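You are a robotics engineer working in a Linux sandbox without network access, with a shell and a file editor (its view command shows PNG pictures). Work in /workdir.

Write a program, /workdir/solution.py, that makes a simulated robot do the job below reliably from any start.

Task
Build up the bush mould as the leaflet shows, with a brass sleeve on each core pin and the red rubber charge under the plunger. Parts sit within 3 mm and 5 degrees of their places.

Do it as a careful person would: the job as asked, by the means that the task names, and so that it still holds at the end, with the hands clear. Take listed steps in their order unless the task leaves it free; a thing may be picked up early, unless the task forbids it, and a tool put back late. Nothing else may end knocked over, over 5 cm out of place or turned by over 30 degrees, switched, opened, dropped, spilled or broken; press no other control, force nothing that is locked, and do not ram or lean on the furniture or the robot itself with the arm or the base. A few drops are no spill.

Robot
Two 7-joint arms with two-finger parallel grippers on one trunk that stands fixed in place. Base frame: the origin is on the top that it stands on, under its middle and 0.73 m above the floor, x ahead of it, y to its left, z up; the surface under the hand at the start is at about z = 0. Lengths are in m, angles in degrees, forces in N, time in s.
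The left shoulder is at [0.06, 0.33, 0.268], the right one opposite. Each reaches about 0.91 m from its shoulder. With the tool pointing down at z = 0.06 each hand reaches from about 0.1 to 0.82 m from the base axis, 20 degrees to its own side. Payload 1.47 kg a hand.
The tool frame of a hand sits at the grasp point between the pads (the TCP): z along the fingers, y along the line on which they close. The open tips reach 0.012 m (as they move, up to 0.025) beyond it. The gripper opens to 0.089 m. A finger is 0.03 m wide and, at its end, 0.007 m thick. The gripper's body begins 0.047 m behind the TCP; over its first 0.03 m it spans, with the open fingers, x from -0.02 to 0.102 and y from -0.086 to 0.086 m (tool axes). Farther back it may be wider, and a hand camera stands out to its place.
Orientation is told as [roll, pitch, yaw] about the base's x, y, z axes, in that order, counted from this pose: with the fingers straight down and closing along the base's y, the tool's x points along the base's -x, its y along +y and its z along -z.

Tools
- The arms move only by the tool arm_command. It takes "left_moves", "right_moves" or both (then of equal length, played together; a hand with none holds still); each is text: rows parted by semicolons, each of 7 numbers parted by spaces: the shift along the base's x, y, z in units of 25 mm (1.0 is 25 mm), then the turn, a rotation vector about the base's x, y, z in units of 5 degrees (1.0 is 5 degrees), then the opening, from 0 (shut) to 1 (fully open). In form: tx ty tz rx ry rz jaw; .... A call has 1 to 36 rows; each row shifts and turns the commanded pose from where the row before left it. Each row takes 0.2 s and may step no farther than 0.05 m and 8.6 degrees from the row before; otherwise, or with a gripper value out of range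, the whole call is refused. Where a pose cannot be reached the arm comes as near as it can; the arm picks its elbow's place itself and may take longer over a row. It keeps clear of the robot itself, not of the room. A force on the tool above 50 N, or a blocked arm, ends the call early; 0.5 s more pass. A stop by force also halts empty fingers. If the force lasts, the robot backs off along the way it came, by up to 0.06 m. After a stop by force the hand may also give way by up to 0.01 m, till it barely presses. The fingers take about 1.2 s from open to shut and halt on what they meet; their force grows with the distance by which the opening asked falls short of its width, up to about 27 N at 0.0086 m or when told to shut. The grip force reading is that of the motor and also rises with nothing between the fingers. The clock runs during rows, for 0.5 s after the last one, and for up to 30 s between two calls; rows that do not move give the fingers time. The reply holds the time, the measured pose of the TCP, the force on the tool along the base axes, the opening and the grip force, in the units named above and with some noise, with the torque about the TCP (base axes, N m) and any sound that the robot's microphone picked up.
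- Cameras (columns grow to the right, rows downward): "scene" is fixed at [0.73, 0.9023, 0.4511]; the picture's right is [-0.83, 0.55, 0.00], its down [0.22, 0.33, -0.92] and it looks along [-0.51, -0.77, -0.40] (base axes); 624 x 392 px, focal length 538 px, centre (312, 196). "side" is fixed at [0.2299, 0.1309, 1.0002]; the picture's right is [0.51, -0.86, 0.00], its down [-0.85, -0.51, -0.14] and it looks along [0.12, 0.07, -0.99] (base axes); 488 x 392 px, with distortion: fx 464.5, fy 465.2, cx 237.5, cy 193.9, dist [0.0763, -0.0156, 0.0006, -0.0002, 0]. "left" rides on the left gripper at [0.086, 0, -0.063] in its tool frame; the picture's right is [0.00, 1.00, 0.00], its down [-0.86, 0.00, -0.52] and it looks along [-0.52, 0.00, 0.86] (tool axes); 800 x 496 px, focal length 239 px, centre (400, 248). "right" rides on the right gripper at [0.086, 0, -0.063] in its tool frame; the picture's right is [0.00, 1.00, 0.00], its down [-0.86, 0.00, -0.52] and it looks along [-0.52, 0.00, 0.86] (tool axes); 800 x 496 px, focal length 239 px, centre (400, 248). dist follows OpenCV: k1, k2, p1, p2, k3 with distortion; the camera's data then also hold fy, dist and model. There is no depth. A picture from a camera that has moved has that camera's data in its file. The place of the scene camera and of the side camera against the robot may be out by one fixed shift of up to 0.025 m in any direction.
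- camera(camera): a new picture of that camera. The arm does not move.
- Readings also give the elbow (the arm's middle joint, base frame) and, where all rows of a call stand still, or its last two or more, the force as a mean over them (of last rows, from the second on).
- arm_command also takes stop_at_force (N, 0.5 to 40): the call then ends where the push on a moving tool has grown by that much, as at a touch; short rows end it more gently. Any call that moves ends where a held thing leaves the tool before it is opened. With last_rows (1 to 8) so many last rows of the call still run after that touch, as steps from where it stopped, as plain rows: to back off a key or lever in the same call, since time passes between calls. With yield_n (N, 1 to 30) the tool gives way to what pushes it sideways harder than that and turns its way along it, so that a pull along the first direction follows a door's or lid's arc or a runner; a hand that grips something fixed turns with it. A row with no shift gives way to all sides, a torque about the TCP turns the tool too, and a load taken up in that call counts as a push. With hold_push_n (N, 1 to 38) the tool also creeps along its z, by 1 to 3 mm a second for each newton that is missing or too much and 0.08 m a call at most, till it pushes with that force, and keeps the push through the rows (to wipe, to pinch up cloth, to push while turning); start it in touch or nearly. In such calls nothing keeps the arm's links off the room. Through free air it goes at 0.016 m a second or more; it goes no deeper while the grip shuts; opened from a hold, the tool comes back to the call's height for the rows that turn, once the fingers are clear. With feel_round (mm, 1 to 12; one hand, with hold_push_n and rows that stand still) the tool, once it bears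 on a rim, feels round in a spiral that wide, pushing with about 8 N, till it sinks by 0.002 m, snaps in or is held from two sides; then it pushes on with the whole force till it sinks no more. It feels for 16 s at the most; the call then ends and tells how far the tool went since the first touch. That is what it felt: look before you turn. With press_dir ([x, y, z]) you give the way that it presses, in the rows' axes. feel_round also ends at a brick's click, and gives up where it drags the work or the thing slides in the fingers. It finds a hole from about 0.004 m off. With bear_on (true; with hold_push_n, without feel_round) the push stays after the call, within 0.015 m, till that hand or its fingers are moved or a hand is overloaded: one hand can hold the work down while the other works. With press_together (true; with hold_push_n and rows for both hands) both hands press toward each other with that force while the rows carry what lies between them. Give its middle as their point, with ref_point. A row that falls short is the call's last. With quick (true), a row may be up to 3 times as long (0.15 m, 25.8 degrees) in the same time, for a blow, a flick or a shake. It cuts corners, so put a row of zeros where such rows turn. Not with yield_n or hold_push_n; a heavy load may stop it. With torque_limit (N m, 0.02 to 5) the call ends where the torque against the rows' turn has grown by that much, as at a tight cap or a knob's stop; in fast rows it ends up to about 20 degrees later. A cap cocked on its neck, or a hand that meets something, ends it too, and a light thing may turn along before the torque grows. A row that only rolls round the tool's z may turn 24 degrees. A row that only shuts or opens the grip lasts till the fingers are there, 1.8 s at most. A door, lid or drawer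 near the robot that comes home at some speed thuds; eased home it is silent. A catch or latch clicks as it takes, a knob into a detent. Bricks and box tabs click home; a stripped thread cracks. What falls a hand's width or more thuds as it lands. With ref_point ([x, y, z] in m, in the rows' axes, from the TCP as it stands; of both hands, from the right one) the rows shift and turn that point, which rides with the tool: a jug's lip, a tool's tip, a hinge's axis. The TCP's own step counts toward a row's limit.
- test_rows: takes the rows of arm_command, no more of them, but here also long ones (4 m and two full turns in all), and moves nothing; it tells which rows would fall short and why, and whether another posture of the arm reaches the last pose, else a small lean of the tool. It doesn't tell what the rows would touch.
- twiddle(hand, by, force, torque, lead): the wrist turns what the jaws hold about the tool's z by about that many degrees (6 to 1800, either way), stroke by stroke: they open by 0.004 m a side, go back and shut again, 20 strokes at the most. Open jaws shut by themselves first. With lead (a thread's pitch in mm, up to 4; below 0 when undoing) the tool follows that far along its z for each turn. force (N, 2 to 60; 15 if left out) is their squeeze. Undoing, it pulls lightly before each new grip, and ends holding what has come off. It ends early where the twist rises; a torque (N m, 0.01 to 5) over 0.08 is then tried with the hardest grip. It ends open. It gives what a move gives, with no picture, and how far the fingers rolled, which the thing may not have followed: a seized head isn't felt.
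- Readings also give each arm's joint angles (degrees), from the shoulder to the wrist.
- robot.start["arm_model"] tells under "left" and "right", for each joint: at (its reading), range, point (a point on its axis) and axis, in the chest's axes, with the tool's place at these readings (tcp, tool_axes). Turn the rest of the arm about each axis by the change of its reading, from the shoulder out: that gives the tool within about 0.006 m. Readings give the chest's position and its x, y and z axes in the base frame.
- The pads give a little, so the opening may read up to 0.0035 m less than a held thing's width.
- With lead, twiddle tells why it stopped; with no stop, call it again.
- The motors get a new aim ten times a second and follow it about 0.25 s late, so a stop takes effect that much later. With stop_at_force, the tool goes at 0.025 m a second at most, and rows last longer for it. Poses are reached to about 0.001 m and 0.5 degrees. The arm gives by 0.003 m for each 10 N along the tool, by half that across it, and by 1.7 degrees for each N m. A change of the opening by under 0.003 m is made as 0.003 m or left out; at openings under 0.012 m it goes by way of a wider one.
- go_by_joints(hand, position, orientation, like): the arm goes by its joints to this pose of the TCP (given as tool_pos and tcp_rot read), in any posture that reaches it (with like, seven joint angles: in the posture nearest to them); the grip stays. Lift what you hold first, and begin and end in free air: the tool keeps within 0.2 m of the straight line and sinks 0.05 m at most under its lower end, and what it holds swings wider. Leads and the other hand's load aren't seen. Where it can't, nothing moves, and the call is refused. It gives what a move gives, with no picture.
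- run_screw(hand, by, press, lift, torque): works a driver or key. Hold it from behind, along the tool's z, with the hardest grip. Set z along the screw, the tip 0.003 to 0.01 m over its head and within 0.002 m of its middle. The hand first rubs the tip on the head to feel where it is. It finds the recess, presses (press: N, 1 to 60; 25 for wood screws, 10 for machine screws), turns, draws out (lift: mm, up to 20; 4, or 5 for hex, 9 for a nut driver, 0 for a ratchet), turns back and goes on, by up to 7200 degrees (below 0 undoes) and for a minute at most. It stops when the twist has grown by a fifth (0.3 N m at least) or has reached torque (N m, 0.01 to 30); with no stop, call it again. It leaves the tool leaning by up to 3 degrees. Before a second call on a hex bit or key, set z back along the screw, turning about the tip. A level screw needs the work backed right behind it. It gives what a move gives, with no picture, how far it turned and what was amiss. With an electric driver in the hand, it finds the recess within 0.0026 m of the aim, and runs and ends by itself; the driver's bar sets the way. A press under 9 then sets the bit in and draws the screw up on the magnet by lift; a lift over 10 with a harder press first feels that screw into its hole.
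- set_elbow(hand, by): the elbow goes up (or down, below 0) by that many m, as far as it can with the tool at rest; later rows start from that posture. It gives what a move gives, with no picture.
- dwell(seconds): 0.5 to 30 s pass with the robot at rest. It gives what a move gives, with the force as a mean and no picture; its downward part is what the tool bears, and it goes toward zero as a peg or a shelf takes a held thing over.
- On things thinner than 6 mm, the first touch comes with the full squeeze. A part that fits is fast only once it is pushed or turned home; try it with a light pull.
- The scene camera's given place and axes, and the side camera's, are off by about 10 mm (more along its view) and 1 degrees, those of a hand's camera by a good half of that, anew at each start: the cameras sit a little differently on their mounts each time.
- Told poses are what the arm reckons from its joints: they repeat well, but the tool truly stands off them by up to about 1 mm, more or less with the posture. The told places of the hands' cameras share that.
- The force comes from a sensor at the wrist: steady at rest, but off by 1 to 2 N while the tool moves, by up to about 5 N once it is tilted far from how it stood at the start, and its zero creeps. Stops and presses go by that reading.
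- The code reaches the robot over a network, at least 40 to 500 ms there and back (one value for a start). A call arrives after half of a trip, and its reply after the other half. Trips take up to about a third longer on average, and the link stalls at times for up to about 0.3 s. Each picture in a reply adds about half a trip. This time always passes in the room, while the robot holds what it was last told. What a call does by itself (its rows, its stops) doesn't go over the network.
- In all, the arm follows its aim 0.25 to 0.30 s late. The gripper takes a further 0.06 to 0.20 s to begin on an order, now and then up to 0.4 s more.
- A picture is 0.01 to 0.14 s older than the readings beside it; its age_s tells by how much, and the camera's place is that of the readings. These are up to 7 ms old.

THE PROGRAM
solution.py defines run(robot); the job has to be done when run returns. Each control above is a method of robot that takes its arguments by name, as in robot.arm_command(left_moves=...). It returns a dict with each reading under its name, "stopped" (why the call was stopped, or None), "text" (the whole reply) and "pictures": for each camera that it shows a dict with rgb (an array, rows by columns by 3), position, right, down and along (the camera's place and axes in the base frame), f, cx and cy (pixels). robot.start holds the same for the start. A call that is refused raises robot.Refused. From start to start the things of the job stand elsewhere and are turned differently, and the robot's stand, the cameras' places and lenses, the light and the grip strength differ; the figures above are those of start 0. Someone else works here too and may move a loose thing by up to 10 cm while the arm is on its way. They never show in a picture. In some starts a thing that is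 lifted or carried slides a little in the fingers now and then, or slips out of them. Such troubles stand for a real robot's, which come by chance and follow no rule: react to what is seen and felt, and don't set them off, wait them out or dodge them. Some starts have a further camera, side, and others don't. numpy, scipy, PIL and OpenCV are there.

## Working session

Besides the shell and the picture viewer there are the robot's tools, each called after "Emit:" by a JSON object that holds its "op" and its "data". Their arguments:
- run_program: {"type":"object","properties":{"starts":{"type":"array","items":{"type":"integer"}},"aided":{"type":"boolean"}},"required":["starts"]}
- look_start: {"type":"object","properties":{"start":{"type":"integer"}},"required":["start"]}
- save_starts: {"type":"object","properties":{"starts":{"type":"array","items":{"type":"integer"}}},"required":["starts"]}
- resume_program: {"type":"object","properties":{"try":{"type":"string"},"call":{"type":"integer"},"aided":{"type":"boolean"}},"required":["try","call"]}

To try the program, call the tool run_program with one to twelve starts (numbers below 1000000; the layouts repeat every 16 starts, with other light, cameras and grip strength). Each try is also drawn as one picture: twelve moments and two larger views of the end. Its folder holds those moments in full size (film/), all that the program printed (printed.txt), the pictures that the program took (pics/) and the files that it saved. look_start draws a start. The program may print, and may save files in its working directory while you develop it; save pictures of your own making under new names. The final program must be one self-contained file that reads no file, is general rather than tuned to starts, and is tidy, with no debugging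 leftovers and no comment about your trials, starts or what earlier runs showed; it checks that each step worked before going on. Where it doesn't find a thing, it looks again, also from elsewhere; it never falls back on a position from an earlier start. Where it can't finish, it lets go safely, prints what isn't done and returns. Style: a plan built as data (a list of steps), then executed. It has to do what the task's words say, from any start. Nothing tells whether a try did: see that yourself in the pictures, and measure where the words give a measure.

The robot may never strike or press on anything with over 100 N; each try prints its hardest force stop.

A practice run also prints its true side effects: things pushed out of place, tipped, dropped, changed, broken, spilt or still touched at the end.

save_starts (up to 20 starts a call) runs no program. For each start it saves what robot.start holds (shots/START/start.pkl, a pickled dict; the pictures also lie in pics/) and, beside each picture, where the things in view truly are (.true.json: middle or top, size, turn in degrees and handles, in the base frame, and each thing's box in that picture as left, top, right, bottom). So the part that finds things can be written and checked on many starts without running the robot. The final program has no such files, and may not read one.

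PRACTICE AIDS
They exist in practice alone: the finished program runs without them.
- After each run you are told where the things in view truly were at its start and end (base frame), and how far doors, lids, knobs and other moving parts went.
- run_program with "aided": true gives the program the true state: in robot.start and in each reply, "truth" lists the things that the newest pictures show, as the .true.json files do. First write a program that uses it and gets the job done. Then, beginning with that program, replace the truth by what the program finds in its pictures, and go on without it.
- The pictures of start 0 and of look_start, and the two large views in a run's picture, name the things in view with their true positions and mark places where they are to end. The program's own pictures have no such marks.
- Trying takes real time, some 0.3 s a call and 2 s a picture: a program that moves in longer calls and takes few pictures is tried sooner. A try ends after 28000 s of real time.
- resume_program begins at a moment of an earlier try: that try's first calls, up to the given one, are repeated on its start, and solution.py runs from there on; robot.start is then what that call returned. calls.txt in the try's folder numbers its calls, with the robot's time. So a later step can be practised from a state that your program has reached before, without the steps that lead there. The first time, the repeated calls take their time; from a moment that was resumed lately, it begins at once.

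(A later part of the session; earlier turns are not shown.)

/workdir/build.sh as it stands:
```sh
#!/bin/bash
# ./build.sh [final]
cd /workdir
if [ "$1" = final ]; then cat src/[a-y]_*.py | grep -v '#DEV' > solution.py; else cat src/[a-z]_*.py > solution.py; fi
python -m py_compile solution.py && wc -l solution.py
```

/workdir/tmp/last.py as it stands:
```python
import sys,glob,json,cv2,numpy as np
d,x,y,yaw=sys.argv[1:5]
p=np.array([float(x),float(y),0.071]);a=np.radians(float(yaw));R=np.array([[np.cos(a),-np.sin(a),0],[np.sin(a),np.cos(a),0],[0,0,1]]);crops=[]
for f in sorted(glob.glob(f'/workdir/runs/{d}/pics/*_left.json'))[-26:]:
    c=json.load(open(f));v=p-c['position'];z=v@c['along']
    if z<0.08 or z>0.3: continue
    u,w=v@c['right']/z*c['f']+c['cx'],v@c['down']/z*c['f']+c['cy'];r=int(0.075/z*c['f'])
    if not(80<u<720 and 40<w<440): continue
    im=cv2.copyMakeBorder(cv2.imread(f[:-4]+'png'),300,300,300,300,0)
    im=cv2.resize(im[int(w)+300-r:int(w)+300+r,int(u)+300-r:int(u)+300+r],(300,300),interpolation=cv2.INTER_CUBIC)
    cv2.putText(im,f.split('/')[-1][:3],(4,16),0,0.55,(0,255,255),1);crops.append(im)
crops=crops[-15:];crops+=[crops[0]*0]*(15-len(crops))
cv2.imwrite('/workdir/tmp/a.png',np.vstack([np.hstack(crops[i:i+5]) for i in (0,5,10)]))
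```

Emit:
{"op": "run_program", "data": {"starts": [1000,1001,1002,1003,1004,1005,1006,1007,1008,1009,1010,1011]}}

```text
start 1000: the program ran to its end; ended at 623 s after 311 calls; force stops 0; side effects: none; picture: runs/028_start1000/film.png
truly, at the start (base frame, m): mould base middle [0.384, 0.418, 0.014], turned 68.0 degrees; core pin middle [0.266, 0.237, 0.026], turned 120.0 degrees; core pin middle [0.229, 0.216, 0.026], turned 120.0 degrees; core pin middle [0.193, 0.194, 0.026], turned 120.0 degrees; guide pin middle [0.277, 0.19, 0.036], turned 120.0 degrees; guide pin middle [0.228, 0.162, 0.036], turned 120.0 degrees; brass sleeve middle [0.334, 0.113, 0.013], turned -42.0 degrees; brass sleeve middle [0.447, 0.266, 0.013], turned 105.0 degrees; brass sleeve middle [0.444, 0.315, 0.013], turned -42.0 degrees; cavity plate middle [0.537, 0.398, 0.013], turned -132.0 degrees; transfer pot middle [0.671, 0.358, 0.012], turned 79.0 degrees; rubber charge middle [0.536, 0.17, 0.006], turned 39.0 degrees; mould plunger middle [0.377, 0.598, 0.014], turned 61.0 degrees; mould leaflet middle [0.674, 0.065, 0.133], turned -134.0 degrees; pin block middle [0.241, 0.196, 0.009], turned -150.0 degrees; rubber puck middle [0.619, 0.583, 0.006], turned 135.0 degrees
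truly, at the end (base frame, m): mould base middle [0.384, 0.418, 0.014], turned 68.0 degrees; core pin middle [0.371, 0.387, 0.032], turned 173.0 degrees; core pin middle [0.384, 0.418, 0.032], turned -154.0 degrees; core pin middle [0.397, 0.449, 0.032], turned -157.0 degrees; guide pin middle [0.358, 0.354, 0.042], turned 147.0 degrees; guide pin middle [0.409, 0.482, 0.042], turned -146.0 degrees; brass sleeve middle [0.397, 0.449, 0.041], turned 71.0 degrees; brass sleeve middle [0.384, 0.418, 0.041], turned 179.0 degrees; brass sleeve middle [0.372, 0.387, 0.041], turned 26.0 degrees; cavity plate middle [0.384, 0.418, 0.041], turned -112.0 degrees; transfer pot middle [0.383, 0.418, 0.066], turned 68.0 degrees; rubber charge middle [0.383, 0.417, 0.065], turned 69.0 degrees; mould plunger middle [0.382, 0.417, 0.084], turned 69.0 degrees
The mould is built.

start 1001: the program ran to its end; ended at 772 s after 354 calls; force stops 0; side effects: none; picture: runs/028_start1001/film.png
truly, at the start (base frame, m): mould base middle [0.494, 0.26, 0.014], turned -141.0 degrees; core pin middle [0.361, 0.172, 0.026], turned 105.0 degrees; core pin middle [0.32, 0.161, 0.026], turned 105.0 degrees; core pin middle [0.28, 0.15, 0.026], turned 105.0 degrees; guide pin middle [0.359, 0.124, 0.036], turned 105.0 degrees; guide pin middle [0.305, 0.109, 0.036], turned 105.0 degrees; brass sleeve middle [0.436, 0.33, 0.013], turned -2.0 degrees; brass sleeve middle [0.33, 0.292, 0.013], turned 159.0 degrees; brass sleeve middle [0.176, 0.037, 0.013], turned -18.0 degrees; cavity plate middle [0.539, 0.514, 0.013], turned 129.0 degrees; transfer pot middle [0.587, 0.211, 0.012], turned 43.0 degrees; rubber charge middle [0.195, 0.305, 0.006], turned 55.0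 degrees; mould plunger middle [0.392, 0.451, 0.014], turned 122.0 degrees; pin block middle [0.326, 0.139, 0.009], turned -165.0 degrees; mould leaflet middle [0.595, -0.017, 0.133], turned -135.0 degrees; rubber puck middle [0.619, 0.583, 0.006], turned 135.0 degrees
truly, at the end (base frame, m): mould base middle [0.494, 0.259, 0.014], turned -141.0 degrees; core pin middle [0.468, 0.238, 0.032], turned 162.0 degrees; core pin middle [0.495, 0.259, 0.032], turned 144.0 degrees; core pin middle [0.521, 0.281, 0.032], turned 159.0 degrees; guide pin middle [0.441, 0.216, 0.042], turned 95.0 degrees; guide pin middle [0.548, 0.303, 0.042], turned 159.0 degrees; brass sleeve middle [0.521, 0.281, 0.041], turned 75.0 degrees; brass sleeve middle [0.468, 0.239, 0.041], turned -148.0 degrees; brass sleeve middle [0.495, 0.259, 0.041], turned 97.0 degrees; cavity plate middle [0.495, 0.259, 0.041], turned -141.0 degrees; transfer pot middle [0.495, 0.259, 0.066], turned 39.0 degrees; rubber charge middle [0.496, 0.258, 0.065], turned 40.0 degrees; mould plunger middle [0.495, 0.259, 0.084], turned -141.0 degrees
sleeve 1: the part has slipped out of the fingers
The mould is built.

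start 1002: the program ran to its end; ended at 605 s after 314 calls; force stops 0; side effects: none; picture: runs/028_start1002/film.png
truly, at the start (base frame, m): mould base middle [0.329, 0.233, 0.014], turned -134.0 degrees; core pin middle [0.256, 0.057, 0.026], turned 112.0 degrees; core pin middle [0.216, 0.041, 0.026], turned 112.0 degrees; core pin middle [0.177, 0.026, 0.026], turned 112.0 degrees; guide pin middle [0.259, 0.009, 0.036], turned 112.0 degrees; guide pin middle [0.207, -0.012, 0.036], turned 112.0 degrees; brass sleeve middle [0.255, 0.272, 0.013], turned -47.0 degrees; brass sleeve middle [0.419, 0.325, 0.013], turned 16.0 degrees; brass sleeve middle [0.388, 0.127, 0.013], turned 32.0 degrees; cavity plate middle [0.252, 0.447, 0.013], turned 66.0 degrees; transfer pot middle [0.59, 0.28, 0.012], turned 67.0 degrees; rubber charge middle [0.446, 0.19, 0.006], turned 117.0 degrees; mould plunger middle [0.486, 0.41, 0.014], turned 30.0 degrees; mould leaflet middle [0.583, 0.001, 0.133], turned -139.0 degrees; rubber puck middle [0.548, 0.513, 0.006], turned 135.0 degrees; rubber puck middle [0.59, 0.47, 0.006], turned 135.0 degrees
truly, at the end (base frame, m): mould base middle [0.329, 0.233, 0.014], turned -134.0 degrees; guide pin middle [0.281, 0.183, 0.042], turned 122.0 degrees; guide pin middle [0.377, 0.282, 0.042], turned 150.0 degrees; brass sleeve middle [0.305, 0.209, 0.041], turned 16.0 degrees; brass sleeve middle [0.353, 0.257, 0.041], turned 65.0 degrees; brass sleeve middle [0.329, 0.233, 0.041], turned 112.0 degrees; cavity plate middle [0.329, 0.232, 0.041], turned 46.0 degrees; transfer pot middle [0.329, 0.233, 0.066], turned 46.0 degrees; rubber charge middle [0.33, 0.233, 0.065], turned -134.0 degrees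; mould plunger middle [0.329, 0.233, 0.084], turned 46.0 degrees
The mould is built.

start 1003: the program ran to its end; ended at 945 s after 417 calls; force stops 0; side effects: none; picture: runs/028_start1003/film.png
truly, at the start (base frame, m): mould base middle [0.38, 0.252, 0.014], turned 29.0 degrees; core pin middle [0.311, 0.128, 0.026], turned 131.0 degrees; core pin middle [0.279, 0.101, 0.026], turned 131.0 degrees; core pin middle [0.248, 0.073, 0.026], turned 131.0 degrees; guide pin middle [0.331, 0.084, 0.036], turned 131.0 degrees; guide pin middle [0.288, 0.047, 0.036], turned 131.0 degrees; brass sleeve middle [0.489, 0.185, 0.013], turned -124.0 degrees; brass sleeve middle [0.095, 0.155, 0.013], turned -171.0 degrees; brass sleeve middle [0.422, 0.072, 0.013], turned -64.0 degrees; cavity plate middle [0.54, 0.393, 0.013], turned -127.0 degrees; transfer pot middle [0.615, 0.273, 0.012], turned -126.0 degrees; rubber charge middle [0.355, 0.377, 0.006], turned -163.0 degrees; mould plunger middle [0.433, 0.538, 0.014], turned -108.0 degrees; mould leaflet middle [0.657, 0.055, 0.133], turned -133.0 degrees; pin block middle [0.295, 0.083, 0.009], turned -139.0 degrees; rubber puck middle [0.583, 0.548, 0.006], turned 135.0 degrees
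truly, at the end (base frame, m): mould base middle [0.377, 0.253, 0.014], turned 28.0 degrees; core pin middle [0.348, 0.236, 0.032], turned 153.0 degrees; core pin middle [0.377, 0.253, 0.032], turned 175.0 degrees; core pin middle [0.407, 0.269, 0.032], turned 177.0 degrees; guide pin middle [0.317, 0.22, 0.042], turned -163.0 degrees; guide pin middle [0.439, 0.285, 0.042], turned 178.0 degrees; brass sleeve middle [0.348, 0.236, 0.041], turned -83.0 degrees; brass sleeve middle [0.408, 0.269, 0.041], turned 52.0 degrees; brass sleeve middle [0.378, 0.253, 0.041], turned -2.0 degrees; cavity plate middle [0.378, 0.253, 0.041], turned -152.0 degrees; transfer pot middle [0.379, 0.253, 0.066], turned -152.0 degrees; rubber charge middle [0.379, 0.254, 0.065], turned -153.0 degrees; mould plunger middle [0.379, 0.254, 0.084], turned -152.0 degrees
sleeve 3: the part has slipped out of the fingers
sleeve 3: the brass sleeve isn't where it was
The mould is built.

start 1004: the program ran to its end; ended at 880 s after 409 calls; force stops 0; side effects: none; picture: runs/028_start1004/film.png
truly, at the start (base frame, m): mould base middle [0.469, 0.18, 0.014], turned 143.0 degrees; core pin middle [0.3, 0.041, 0.026], turned 156.0 degrees; core pin middle [0.283, 0.003, 0.026], turned 156.0 degrees; core pin middle [0.265, -0.036, 0.026], turned 156.0 degrees; guide pin middle [0.336, 0.009, 0.036], turned 156.0 degrees; guide pin middle [0.313, -0.042, 0.036], turned 156.0 degrees; brass sleeve middle [0.135, 0.187, 0.013], turned -1.0 degrees; brass sleeve middle [0.366, 0.244, 0.013], turned 149.0 degrees; brass sleeve middle [0.341, 0.216, 0.013], turned 130.0 degrees; cavity plate middle [0.509, 0.379, 0.013], turned -109.0 degrees; transfer pot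 middle [0.613, 0.296, 0.012], turned -151.0 degrees; rubber charge middle [0.187, 0.306, 0.006], turned -33.0 degrees; mould plunger middle [0.257, 0.166, 0.014], turned -33.0 degrees; mould leaflet middle [0.609, 0.001, 0.133], turned -136.0 degrees; pin block middle [0.304, -0.007, 0.009], turned -114.0 degrees
truly, at the end (base frame, m): mould base middle [0.469, 0.18, 0.014], turned 143.0 degrees; core pin middle [0.496, 0.16, 0.032], turned 177.0 degrees; core pin middle [0.469, 0.18, 0.032], turned 154.0 degrees; core pin middle [0.441, 0.201, 0.032], turned -170.0 degrees; guide pin middle [0.524, 0.139, 0.042], turned -171.0 degrees; guide pin middle [0.414, 0.222, 0.042], turned -170.0 degrees; brass sleeve middle [0.442, 0.201, 0.041], turned 32.0 degrees; brass sleeve middle [0.497, 0.16, 0.041], turned 76.0 degrees; brass sleeve middle [0.469, 0.18, 0.041], turned 124.0 degrees; cavity plate middle [0.469, 0.181, 0.041], turned -37.0 degrees; transfer pot middle [0.469, 0.18, 0.066], turned 143.0 degrees; rubber charge middle [0.471, 0.18, 0.065], turned -37.0 degrees; mould plunger middle [0.469, 0.18, 0.084], turned -37.0 degrees
core pin 2: the part has slipped out of the fingers
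cavity plate: the part has slipped out of the fingers
The mould is built.

start 1005: the program ran to its end; ended at 824 s after 349 calls; force stops 0; side effects: none; picture: runs/028_start1005/film.png
truly, at the start (base frame, m): mould base middle [0.554, -0.016, 0.014], turned -31.0 degrees; core pin middle [0.398, 0.074, 0.026], turned 95.0 degrees; core pin middle [0.356, 0.07, 0.026], turned 95.0 degrees; core pin middle [0.315, 0.066, 0.026], turned 95.0 degrees; guide pin middle [0.389, 0.027, 0.036], turned 95.0 degrees; guide pin middle [0.333, 0.022, 0.036], turned 95.0 degrees; brass sleeve middle [0.356, -0.035, 0.013], turned -144.0 degrees; brass sleeve middle [0.56, 0.157, 0.013], turned 17.0 degrees; brass sleeve middle [0.444, 0.169, 0.013], turned -159.0 degrees; cavity plate middle [0.607, 0.25, 0.013], turned 20.0 degrees; transfer pot middle [0.771, -0.017, 0.012], turned -19.0 degrees; rubber charge middle [0.425, 0.225, 0.006], turned 29.0 degrees; mould plunger middle [0.808, 0.194, 0.014], turned -95.0 degrees; pin block middle [0.359, 0.047, 0.009], turned -175.0 degrees; mould leaflet middle [0.636, -0.237, 0.133], turned -179.0 degrees
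truly, at the end (base frame, m): mould base middle [0.553, -0.016, 0.014], turned -31.0 degrees; core pin middle [0.582, -0.033, 0.032], turned 135.0 degrees; core pin middle [0.553, -0.016, 0.032], turned 104.0 degrees; core pin middle [0.524, 0.002, 0.032], turned 105.0 degrees; guide pin middle [0.612, -0.052, 0.042], turned 105.0 degrees; guide pin middle [0.494, 0.02, 0.042], turned 116.0 degrees; brass sleeve middle [0.554, -0.016, 0.041], turned -115.0 degrees; brass sleeve middle [0.583, -0.034, 0.041], turned -11.0 degrees; brass sleeve middle [0.525, 0.002, 0.041], turned -160.0 degrees; cavity plate middle [0.553, -0.016, 0.041], turned -31.0 degrees; transfer pot middle [0.553, -0.015, 0.066], turned -31.0 degrees; rubber charge middle [0.553, -0.016, 0.065], turned -31.0 degrees; mould plunger middle [0.553, -0.015, 0.084], turned -32.0 degrees
The mould is built.

start 1006: the program ran to its end; ended at 842 s after 356 calls; force stops 0; side effects: none; picture: runs/028_start1006/film.png
truly, at the start (base frame, m): mould base middle [0.375, 0.206, 0.014], turned 28.0 degrees; core pin middle [0.263, 0.096, 0.026], turned 138.0 degrees; core pin middle [0.235, 0.065, 0.026], turned 138.0 degrees; core pin middle [0.207, 0.033, 0.026], turned 138.0 degrees; guide pin middle [0.288, 0.055, 0.036], turned 138.0 degrees; guide pin middle [0.251, 0.013, 0.036], turned 138.0 degrees; brass sleeve middle [0.371, -0.01, 0.013], turned 96.0 degrees; brass sleeve middle [0.255, 0.35, 0.013], turned -66.0 degrees; brass sleeve middle [0.196, 0.175, 0.013], turned 128.0 degrees; cavity plate middle [0.556, 0.31, 0.013], turned 134.0 degrees; transfer pot middle [0.445, 0.101, 0.012], turned -130.0 degrees; rubber charge middle [0.163, 0.255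, 0.006], turned 67.0 degrees; mould plunger middle [0.365, 0.46, 0.014], turned -18.0 degrees; mould leaflet middle [0.563, -0.012, 0.133], turned -133.0 degrees; rubber puck middle [0.548, 0.513, 0.006], turned 135.0 degrees; pin block middle [0.253, 0.05, 0.009], turned -132.0 degrees
truly, at the end (base frame, m): mould base middle [0.375, 0.206, 0.014], turned 28.0 degrees; core pin middle [0.345, 0.191, 0.032], turned 150.0 degrees; core pin middle [0.375, 0.206, 0.032], turned -164.0 degrees; core pin middle [0.405, 0.222, 0.032], turned -167.0 degrees; guide pin middle [0.314, 0.175, 0.042], turned 129.0 degrees; guide pin middle [0.436, 0.238, 0.042], turned -167.0 degrees; brass sleeve middle [0.405, 0.222, 0.041], turned -130.0 degrees; brass sleeve middle [0.375, 0.207, 0.041], turned -41.0 degrees; brass sleeve middle [0.345, 0.191, 0.041], turned -161.0 degrees; cavity plate middle [0.374, 0.206, 0.041], turned -153.0 degrees; transfer pot middle [0.375, 0.207, 0.066], turned -153.0 degrees; rubber charge middle [0.374, 0.207, 0.065], turned 28.0 degrees; mould plunger middle [0.376, 0.207, 0.084], turned 27.0 degrees
rubber charge: there is no room for the hand
The mould is built.

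start 1007: the program ran to its end; ended at 704 s after 327 calls; force stops 0; side effects: none; picture: runs/028_start1007/film.png
truly, at the start (base frame, m): mould base middle [0.541, 0.151, 0.014], turned 21.0 degrees; core pin middle [0.529, 0.013, 0.026], turned 91.0 degrees; core pin middle [0.487, 0.012, 0.026], turned 91.0 degrees; core pin middle [0.445, 0.011, 0.026], turned 91.0 degrees; guide pin middle [0.516, -0.033, 0.036], turned 91.0 degrees; guide pin middle [0.46, -0.035, 0.036], turned 91.0 degrees; brass sleeve middle [0.594, -0.06, 0.013], turned 82.0 degrees; brass sleeve middle [0.312, 0.016, 0.013], turned -114.0 degrees; brass sleeve middle [0.402, -0.113, 0.013], turned 113.0 degrees; cavity plate middle [0.721, -0.008, 0.013], turned 180.0 degrees; transfer pot middle [0.735, -0.102, 0.012], turned -1.0 degrees; rubber charge middle [0.347, 0.194, 0.006], turned 43.0 degrees; mould plunger middle [0.733, 0.075, 0.014], turned 157.0 degrees; pin block middle [0.487, -0.011, 0.009], turned -179.0 degrees; mould leaflet middle [0.645, -0.255, 0.133], turned 178.0 degrees
truly, at the end (base frame, m): mould base middle [0.541, 0.151, 0.014], turned 21.0 degrees; core pin middle [0.51, 0.138, 0.032], turned 145.0 degrees; core pin middle [0.542, 0.151, 0.032], turned 122.0 degrees; core pin middle [0.573, 0.163, 0.032], turned 127.0 degrees; guide pin middle [0.477, 0.126, 0.042], turned 127.0 degrees; guide pin middle [0.606, 0.176, 0.042], turned 126.0 degrees; brass sleeve middle [0.511, 0.138, 0.041], turned 133.0 degrees; brass sleeve middle [0.542, 0.151, 0.041], turned -47.0 degrees; brass sleeve middle [0.574, 0.163, 0.041], turned 165.0 degrees; cavity plate middle [0.541, 0.151, 0.041], turned -159.0 degrees; transfer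 pot middle [0.541, 0.151, 0.066], turned 21.0 degrees; rubber charge middle [0.542, 0.151, 0.065], turned 23.0 degrees; mould plunger middle [0.541, 0.151, 0.084], turned -159.0 degrees
The mould is built.

start 1008: the program ran to its end; ended at 604 s after 317 calls; force stops 0; side effects: none; picture: runs/028_start1008/film.png
truly, at the start (base frame, m): mould base middle [0.283, 0.317, 0.014], turned 66.0 degrees; core pin middle [0.287, 0.056, 0.026], turned 120.0 degrees; core pin middle [0.251, 0.035, 0.026], turned 120.0 degrees; core pin middle [0.214, 0.014, 0.026], turned 120.0 degrees; guide pin middle [0.298, 0.009, 0.036], turned 120.0 degrees; guide pin middle [0.249, -0.019, 0.036], turned 120.0 degrees; brass sleeve middle [0.433, 0.223, 0.013], turned 47.0 degrees; brass sleeve middle [0.104, 0.004, 0.013], turned -117.0 degrees; brass sleeve middle [0.299, 0.124, 0.013], turned -163.0 degrees; cavity plate middle [0.463, 0.334, 0.013], turned -135.0 degrees; transfer pot middle [0.587, 0.29, 0.012], turned -134.0 degrees; rubber charge middle [0.485, 0.152, 0.006], turned -135.0 degrees; mould plunger middle [0.399, 0.461, 0.014], turned -176.0 degrees; mould leaflet middle [0.564, -0.027, 0.133], turned -138.0 degrees; rubber puck middle [0.548, 0.513, 0.006], turned 135.0 degrees; pin block middle [0.262, 0.015, 0.009], turned -150.0 degrees
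truly, at the end (base frame, m): mould base middle [0.284, 0.317, 0.014], turned 66.0 degrees; core pin middle [0.27, 0.286, 0.032], turned 160.0 degrees; core pin middle [0.284, 0.317, 0.032], turned -146.0 degrees; core pin middle [0.297, 0.348, 0.032], turned -148.0 degrees; guide pin middle [0.256, 0.254, 0.042], turned 157.0 degrees; guide pin middle [0.311, 0.38, 0.042], turned 170.0 degrees; brass sleeve middle [0.27, 0.286, 0.041], turned 102.0 degrees; brass sleeve middle [0.298, 0.349, 0.041], turned -47.0 degrees; brass sleeve middle [0.284, 0.317, 0.041], turned -77.0 degrees; cavity plate middle [0.283, 0.317, 0.041], turned -113.0 degrees; transfer pot middle [0.284, 0.317, 0.066], turned -113.0 degrees; rubber charge middle [0.284, 0.317, 0.065], turned -113.0 degrees; mould plunger middle [0.284, 0.317, 0.084], turned -113.0 degrees
The mould is built.

start 1009: the program ran to its end; ended at 826 s after 403 calls; force stops 0; side effects: none; picture: runs/028_start1009/film.png
truly, at the start (base frame, m): mould base middle [0.349, 0.196, 0.014], turned -141.0 degrees; core pin middle [0.199, 0.117, 0.026], turned 102.0 degrees; core pin middle [0.158, 0.108, 0.026], turned 102.0 degrees; core pin middle [0.117, 0.099, 0.026], turned 102.0 degrees; guide pin middle [0.195, 0.069, 0.036], turned 102.0 degrees; guide pin middle [0.14, 0.057, 0.036], turned 102.0 degrees; brass sleeve middle [0.287, 0.45, 0.013], turned -164.0 degrees; brass sleeve middle [0.48, 0.167, 0.013], turned -115.0 degrees; brass sleeve middle [0.203, 0.218, 0.013], turned 176.0 degrees; cavity plate middle [0.485, 0.332, 0.013], turned -117.0 degrees; transfer pot middle [0.587, 0.292, 0.012], turned -138.0 degrees; rubber charge middle [0.201, 0.342, 0.006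], turned -99.0 degrees; mould plunger middle [0.444, 0.476, 0.014], turned 104.0 degrees; mould leaflet middle [0.547, 0.002, 0.133], turned -144.0 degrees; pin block middle [0.163, 0.085, 0.009], turned -168.0 degrees; rubber puck middle [0.548, 0.513, 0.006], turned 135.0 degrees
truly, at the end (base frame, m): mould base middle [0.349, 0.196, 0.014], turned -141.0 degrees; core pin middle [0.322, 0.174, 0.032], turned 131.0 degrees; core pin middle [0.349, 0.196, 0.032], turned 177.0 degrees; core pin middle [0.375, 0.217, 0.032], turned 168.0 degrees; guide pin middle [0.295, 0.152, 0.042], turned 117.0 degrees; guide pin middle [0.402, 0.239, 0.042], turned 160.0 degrees; brass sleeve middle [0.376, 0.217, 0.041], turned -156.0 degrees; brass sleeve middle [0.322, 0.174, 0.041], turned -62.0 degrees; brass sleeve middle [0.349, 0.196, 0.041], turned -101.0 degrees; cavity plate middle [0.349, 0.196, 0.041], turned -141.0 degrees; transfer pot middle [0.349, 0.196, 0.066], turned -141.0 degrees; rubber charge middle [0.35, 0.196, 0.065], turned -141.0 degrees; mould plunger middle [0.349, 0.195, 0.084], turned -141.0 degrees
core pin 3: the part has slipped out of the fingers
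plunger: the part has slipped out of the fingers
The mould is built.

start 1010: the program ran to its end; ended at 693 s after 333 calls; force stops 0; side effects: none; picture: runs/028_start1010/film.png
truly, at the start (base frame, m): mould base middle [0.264, 0.358, 0.014], turned -41.0 degrees; core pin middle [0.377, 0.167, 0.026], turned 123.0 degrees; core pin middle [0.342, 0.144, 0.026], turned 123.0 degrees; core pin middle [0.306, 0.121, 0.026], turned 123.0 degrees; guide pin middle [0.39, 0.121, 0.036], turned 123.0 degrees; guide pin middle [0.344, 0.091, 0.036], turned 123.0 degrees; brass sleeve middle [0.429, 0.068, 0.013], turned -139.0 degrees; brass sleeve middle [0.313, 0.242, 0.013], turned 69.0 degrees; brass sleeve middle [0.264, 0.034, 0.013], turned -171.0 degrees; cavity plate middle [0.525, 0.447, 0.013], turned -100.0 degrees; transfer pot middle [0.58, 0.275, 0.012], turned 74.0 degrees; rubber charge middle [0.71, 0.38, 0.006], turned 4.0 degrees; mould plunger middle [0.387, 0.528, 0.014], turned -16.0 degrees; pin block middle [0.354, 0.125, 0.009], turned -147.0 degrees; mould leaflet middle [0.631, 0.035, 0.133], turned -137.0 degrees; rubber puck middle [0.619, 0.583, 0.006], turned 135.0 degrees
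truly, at the end (base frame, m): mould base middle [0.264, 0.358, 0.014], turned -41.0 degrees; core pin middle [0.29, 0.336, 0.032], turned 171.0 degrees; core pin middle [0.264, 0.358, 0.032], turned 152.0 degrees; core pin middle [0.238, 0.38, 0.032], turned 148.0 degrees; guide pin middle [0.315, 0.312, 0.042], turned 128.0 degrees; guide pin middle [0.212, 0.403, 0.042], turned -165.0 degrees; brass sleeve middle [0.239, 0.38, 0.041], turned -153.0 degrees; brass sleeve middle [0.29, 0.336, 0.041], turned 72.0 degrees; brass sleeve middle [0.265, 0.358, 0.041], turned -123.0 degrees; cavity plate middle [0.264, 0.357, 0.041], turned 139.0 degrees; transfer pot middle [0.263, 0.357, 0.066], turned -41.0 degrees; rubber charge middle [0.264, 0.357, 0.065], turned -40.0 degrees; mould plunger middle [0.263, 0.357, 0.084], turned -41.0 degrees
The mould is built.

start 1011: the program ran to its end; ended at 796 s after 375 calls; force stops 0; side effects: none; picture: runs/028_start1011/film.png
truly, at the start (base frame, m): mould base middle [0.482, 0.206, 0.014], turned -140.0 degrees; core pin middle [0.417, 0.063, 0.026], turned 86.0 degrees; core pin middle [0.375, 0.066, 0.026], turned 86.0 degrees; core pin middle [0.333, 0.069, 0.026], turned 86.0 degrees; guide pin middle [0.4, 0.018, 0.036], turned 86.0 degrees; guide pin middle [0.344, 0.022, 0.036], turned 86.0 degrees; brass sleeve middle [0.355, 0.134, 0.013], turned -12.0 degrees; brass sleeve middle [0.226, 0.074, 0.013], turned -95.0 degrees; brass sleeve middle [0.292, 0.154, 0.013], turned -74.0 degrees; cavity plate middle [0.67, 0.201, 0.013], turned -93.0 degrees; transfer pot middle [0.618, -0.097, 0.012], turned -5.0 degrees; rubber charge middle [0.475, -0.062, 0.006], turned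 140.0 degrees; mould plunger middle [0.546, 0.041, 0.014], turned -1.0 degrees; pin block middle [0.374, 0.043, 0.009], turned 176.0 degrees; mould leaflet middle [0.59, -0.279, 0.133], turned -179.0 degrees
truly, at the end (base frame, m): mould base middle [0.482, 0.206, 0.014], turned -140.0 degrees; core pin middle [0.456, 0.184, 0.032], turned 145.0 degrees; core pin middle [0.482, 0.206, 0.032], turned 134.0 degrees; core pin middle [0.509, 0.228, 0.032], turned 145.0 degrees; guide pin middle [0.429, 0.162, 0.042], turned 90.0 degrees; guide pin middle [0.535, 0.25, 0.042], turned 142.0 degrees; brass sleeve middle [0.456, 0.184, 0.041], turned 61.0 degrees; brass sleeve middle [0.509, 0.228, 0.041], turned 6.0 degrees; brass sleeve middle [0.483, 0.206, 0.041], turned -4.0 degrees; cavity plate middle [0.482, 0.206, 0.041], turned 40.0 degrees; transfer pot middle [0.483, 0.206, 0.066], turned 40.0 degrees; rubber charge middle [0.488, 0.208, 0.065], turned -141.0 degrees; mould plunger middle [0.483, 0.206, 0.084], turned -140.0 degrees; mould leaflet middle [0.59, -0.279, 0.133], turned -179.0 degrees
The mould is built.
```

```bash
cd /workdir && python tmp/last.py 028_start1011 0.482 0.206 -140 && tail -62 runs/028_start1011/calls.txt | cut -c1-110 | tr '\n' '|' | cut -c1-2500
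```

```text
314 604.1 s arm_command|315 605.8 s arm_command|316 607.5 s arm_command|317 609.5 s arm_command|318 611.0 s arm_command|319 628.3 s arm_command|320 630.2 s arm_command|321 632.5 s arm_command|322 634.7 s arm_command|323 637.4 s arm_command|324 637.5 s camera|325 640.4 s arm_command|326 640.5 s camera|327 644.4 s arm_command|328 644.6 s camera|329 650.9 s arm_command|330 651.0 s camera|331 655.8 s arm_command|332 656.0 s camera|333 659.8 s arm_command|334 660.0 s camera|335 666.2 s arm_command|336 666.4 s camera|337 700.0 s arm_command|338 700.1 s camera|339 704.0 s arm_command|340 704.1 s camera|341 710.4 s arm_command|342 710.6 s camera|343 733.1 s arm_command|344 733.3 s camera|345 735.7 s arm_command|346 735.9 s camera|347 738.0 s arm_command|348 739.8 s arm_command|349 742.9 s arm_command|350 743.0 s camera|351 745.0 s arm_command|352 746.9 s arm_command|353 747.1 s camera|354 753.6 s arm_command|355 753.8 s camera|356 756.6 s arm_command|357 756.8 s camera|358 759.4 s arm_command|359 761.1 s arm_command|360 761.2 s camera|361 763.2 s arm_command|362 764.9 s arm_command|363 766.6 s arm_command|364 768.3 s arm_command|365 771.2 s arm_command|366 773.4 s arm_command|367 776.2 s arm_command|368 776.4 s camera|369 779.2 s arm_command|370 779.4 s camera|371 783.2 s arm_command|372 783.4 s camera|373 789.7 s arm_command|374 789.8 s camera|375 796.0 s arm_command|
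```

View /workdir/tmp/a.png

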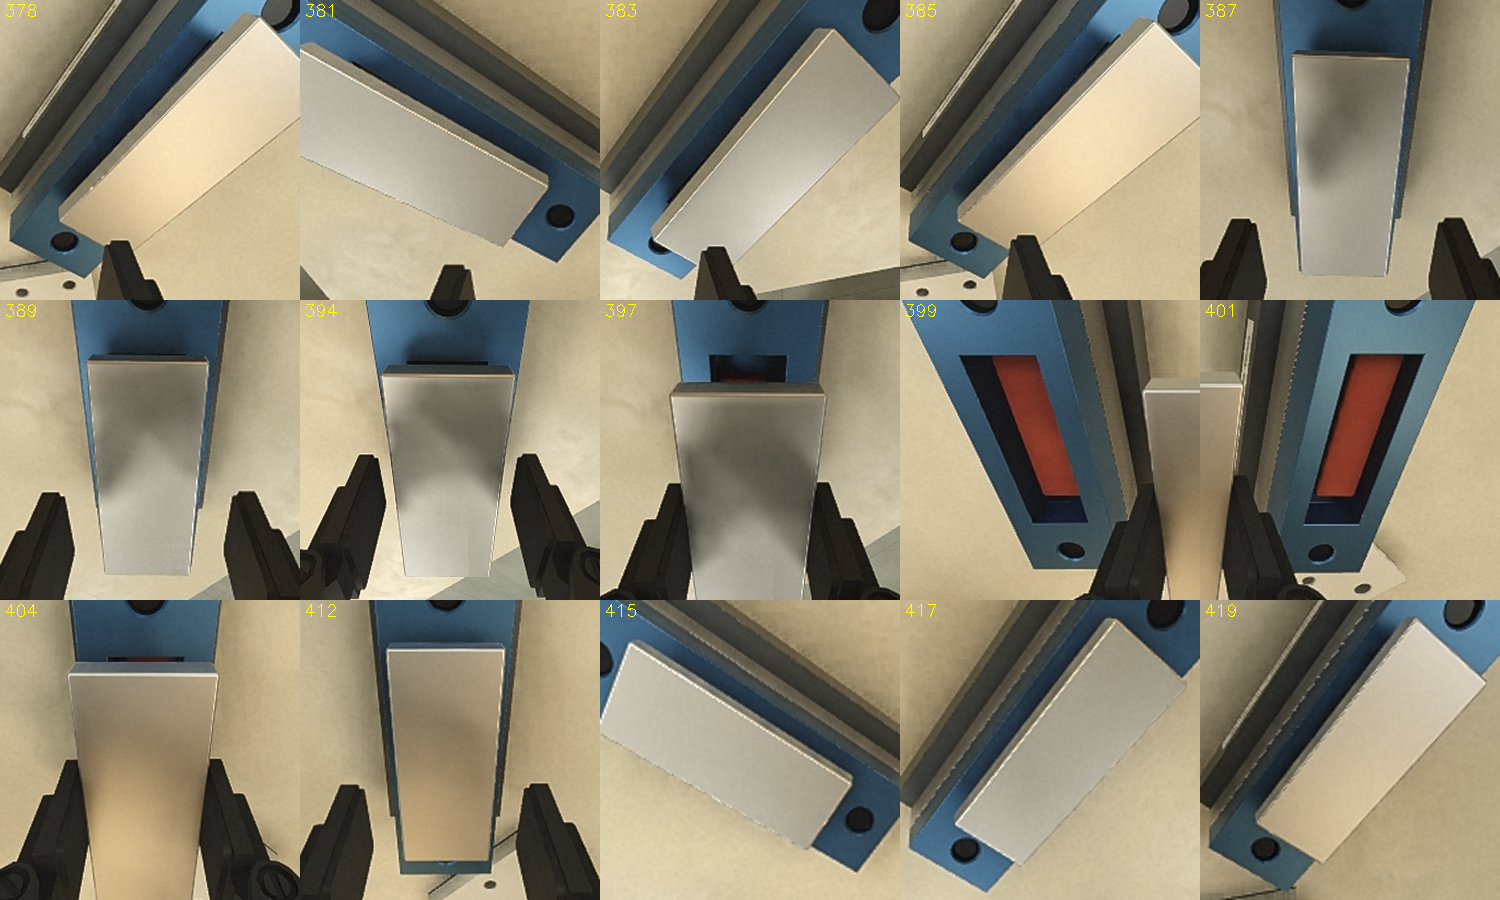

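```bash
cd /workdir && sed -i 's/\[-26:\]/[int(sys.argv[5]):int(sys.argv[6]) or None]/' tmp/last.py && python tmp/last.py 028_start1011 0.482 0.206 -140 -42 -17 && sed -n '285,325p' runs/028_start1011/calls.txt | cut -c1-110 | tr '\n' '|'
```

```text
285 551.4 s arm_command|286 553.4 s arm_command|287 553.6 s camera|288 556.6 s arm_command|289 556.8 s camera|290 560.7 s arm_command|291 560.9 s camera|292 567.2 s arm_command|293 567.3 s camera|294 571.6 s arm_command|295 571.7 s camera|296 575.4 s arm_command|297 575.5 s camera|298 577.4 s arm_command|299 579.1 s arm_command|300 580.8 s arm_command|301 583.7 s arm_command|302 583.8 s camera|303 586.9 s arm_command|304 589.8 s arm_command|305 590.0 s camera|306 592.6 s arm_command|307 592.8 s camera|308 595.6 s arm_command|309 595.8 s camera|310 598.4 s arm_command|311 600.1 s arm_command|312 600.2 s camera|313 602.4 s arm_command|314 604.1 s arm_command|315 605.8 s arm_command|316 607.5 s arm_command|317 609.5 s arm_command|318 611.0 s arm_command|319 628.3 s arm_command|320 630.2 s arm_command|321 632.5 s arm_command|322 634.7 s arm_command|323 637.4 s arm_command|324 637.5 s camera|325 640.4 s arm_command|
```

View /workdir/tmp/a.png

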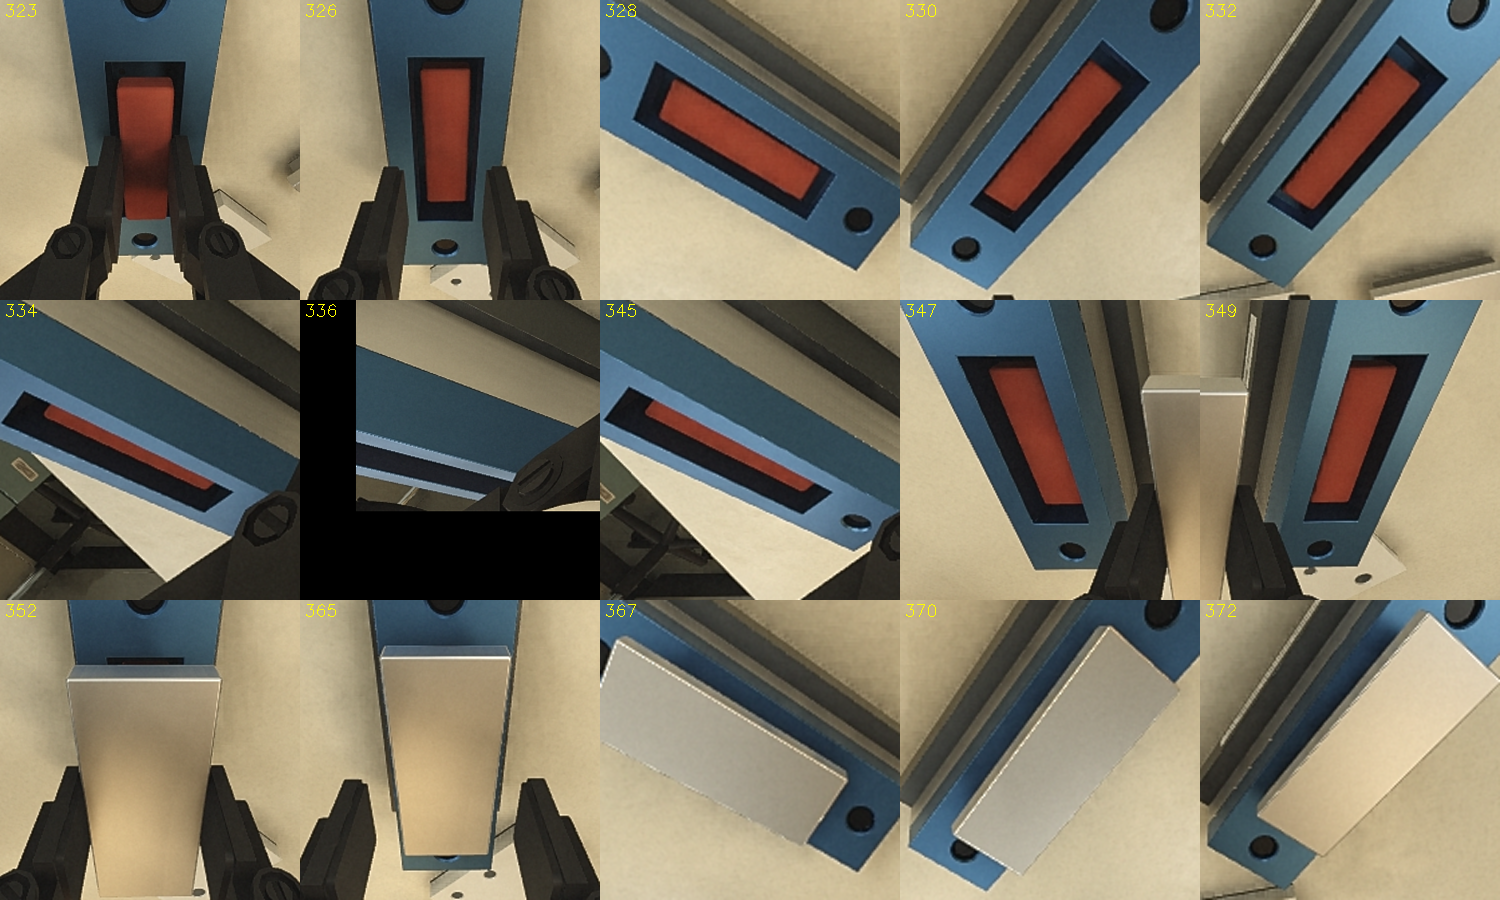

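```bash
cd /workdir && ./build.sh
```

```text
2003 solution.py
```

Emit:
{"op": "run_program", "data": {"starts": [1011,1003], "aided": true}}

```text
start 1011: the program ran to its end; ended at 628 s after 327 calls; force stops 0; side effects: none; picture: runs/029_start1011/film.png
truly, at the start (base frame, m): mould base middle [0.482, 0.206, 0.014], turned -140.0 degrees; core pin middle [0.417, 0.063, 0.026], turned 86.0 degrees; core pin middle [0.375, 0.066, 0.026], turned 86.0 degrees; core pin middle [0.333, 0.069, 0.026], turned 86.0 degrees; guide pin middle [0.4, 0.018, 0.036], turned 86.0 degrees; guide pin middle [0.344, 0.022, 0.036], turned 86.0 degrees; brass sleeve middle [0.355, 0.134, 0.013], turned -12.0 degrees; brass sleeve middle [0.226, 0.074, 0.013], turned -95.0 degrees; brass sleeve middle [0.292, 0.154, 0.013], turned -74.0 degrees; cavity plate middle [0.67, 0.201, 0.013], turned -93.0 degrees; transfer pot middle [0.618, -0.097, 0.012], turned -5.0 degrees; rubber charge middle [0.475, -0.062, 0.006], turned 140.0 degrees; mould plunger middle [0.546, 0.041, 0.014], turned -1.0 degrees; pin block middle [0.374, 0.043, 0.009], turned 176.0 degrees; mould leaflet middle [0.59, -0.279, 0.133], turned -179.0 degrees
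truly, at the end (base frame, m): mould base middle [0.482, 0.206, 0.014], turned -140.0 degrees; core pin middle [0.456, 0.184, 0.032], turned 144.0 degrees; core pin middle [0.482, 0.206, 0.032], turned 129.0 degrees; core pin middle [0.509, 0.227, 0.032], turned 144.0 degrees; guide pin middle [0.429, 0.162, 0.042], turned 99.0 degrees; guide pin middle [0.536, 0.25, 0.042], turned 144.0 degrees; brass sleeve middle [0.483, 0.206, 0.041], turned 62.0 degrees; brass sleeve middle [0.509, 0.227, 0.041], turned 7.0 degrees; brass sleeve middle [0.456, 0.185, 0.041], turned -3.0 degrees; cavity plate middle [0.482, 0.206, 0.041], turned 39.0 degrees; transfer pot middle [0.482, 0.206, 0.066], turned 39.0 degrees; rubber charge middle [0.483, 0.207, 0.065], turned -141.0 degrees; mould plunger middle [0.483, 0.206, 0.084], turned 39.0 degrees; mould leaflet middle [0.59, -0.279, 0.133], turned -179.0 degrees
sleeve 1: the brass sleeve isn't where it was
The mould is built.

start 1003: the program ran to its end; ended at 750 s after 351 calls; force stops 0; side effects: none; picture: runs/029_start1003/film.png
truly, at the start (base frame, m): mould base middle [0.38, 0.252, 0.014], turned 29.0 degrees; core pin middle [0.311, 0.128, 0.026], turned 131.0 degrees; core pin middle [0.279, 0.101, 0.026], turned 131.0 degrees; core pin middle [0.248, 0.073, 0.026], turned 131.0 degrees; guide pin middle [0.331, 0.084, 0.036], turned 131.0 degrees; guide pin middle [0.288, 0.047, 0.036], turned 131.0 degrees; brass sleeve middle [0.489, 0.185, 0.013], turned -124.0 degrees; brass sleeve middle [0.095, 0.155, 0.013], turned -171.0 degrees; brass sleeve middle [0.422, 0.072, 0.013], turned -64.0 degrees; cavity plate middle [0.54, 0.393, 0.013], turned -127.0 degrees; transfer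 pot middle [0.615, 0.273, 0.012], turned -126.0 degrees; rubber charge middle [0.355, 0.377, 0.006], turned -163.0 degrees; mould plunger middle [0.433, 0.538, 0.014], turned -108.0 degrees; mould leaflet middle [0.657, 0.055, 0.133], turned -133.0 degrees; pin block middle [0.295, 0.083, 0.009], turned -139.0 degrees; rubber puck middle [0.583, 0.548, 0.006], turned 135.0 degrees
truly, at the end (base frame, m): mould base middle [0.379, 0.252, 0.014], turned 28.0 degrees; core pin middle [0.349, 0.236, 0.032], turned 151.0 degrees; core pin middle [0.379, 0.252, 0.032], turned 179.0 degrees; core pin middle [0.409, 0.268, 0.032], turned 166.0 degrees; guide pin middle [0.318, 0.219, 0.042], turned 152.0 degrees; guide pin middle [0.44, 0.284, 0.042], turned 174.0 degrees; brass sleeve middle [0.349, 0.236, 0.041], turned -85.0 degrees; brass sleeve middle [0.409, 0.268, 0.041], turned -69.0 degrees; brass sleeve middle [0.379, 0.252, 0.041], turned -11.0 degrees; cavity plate middle [0.379, 0.251, 0.041], turned 28.0 degrees; transfer pot middle [0.379, 0.251, 0.066], turned -152.0 degrees; rubber charge middle [0.38, 0.252, 0.065], turned -152.0 degrees; mould plunger middle [0.38, 0.252, 0.084], turned -152.0 degrees
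sleeve 2: the part has slipped out of the fingers
cavity plate: it doesn't go in
The mould is built.
```

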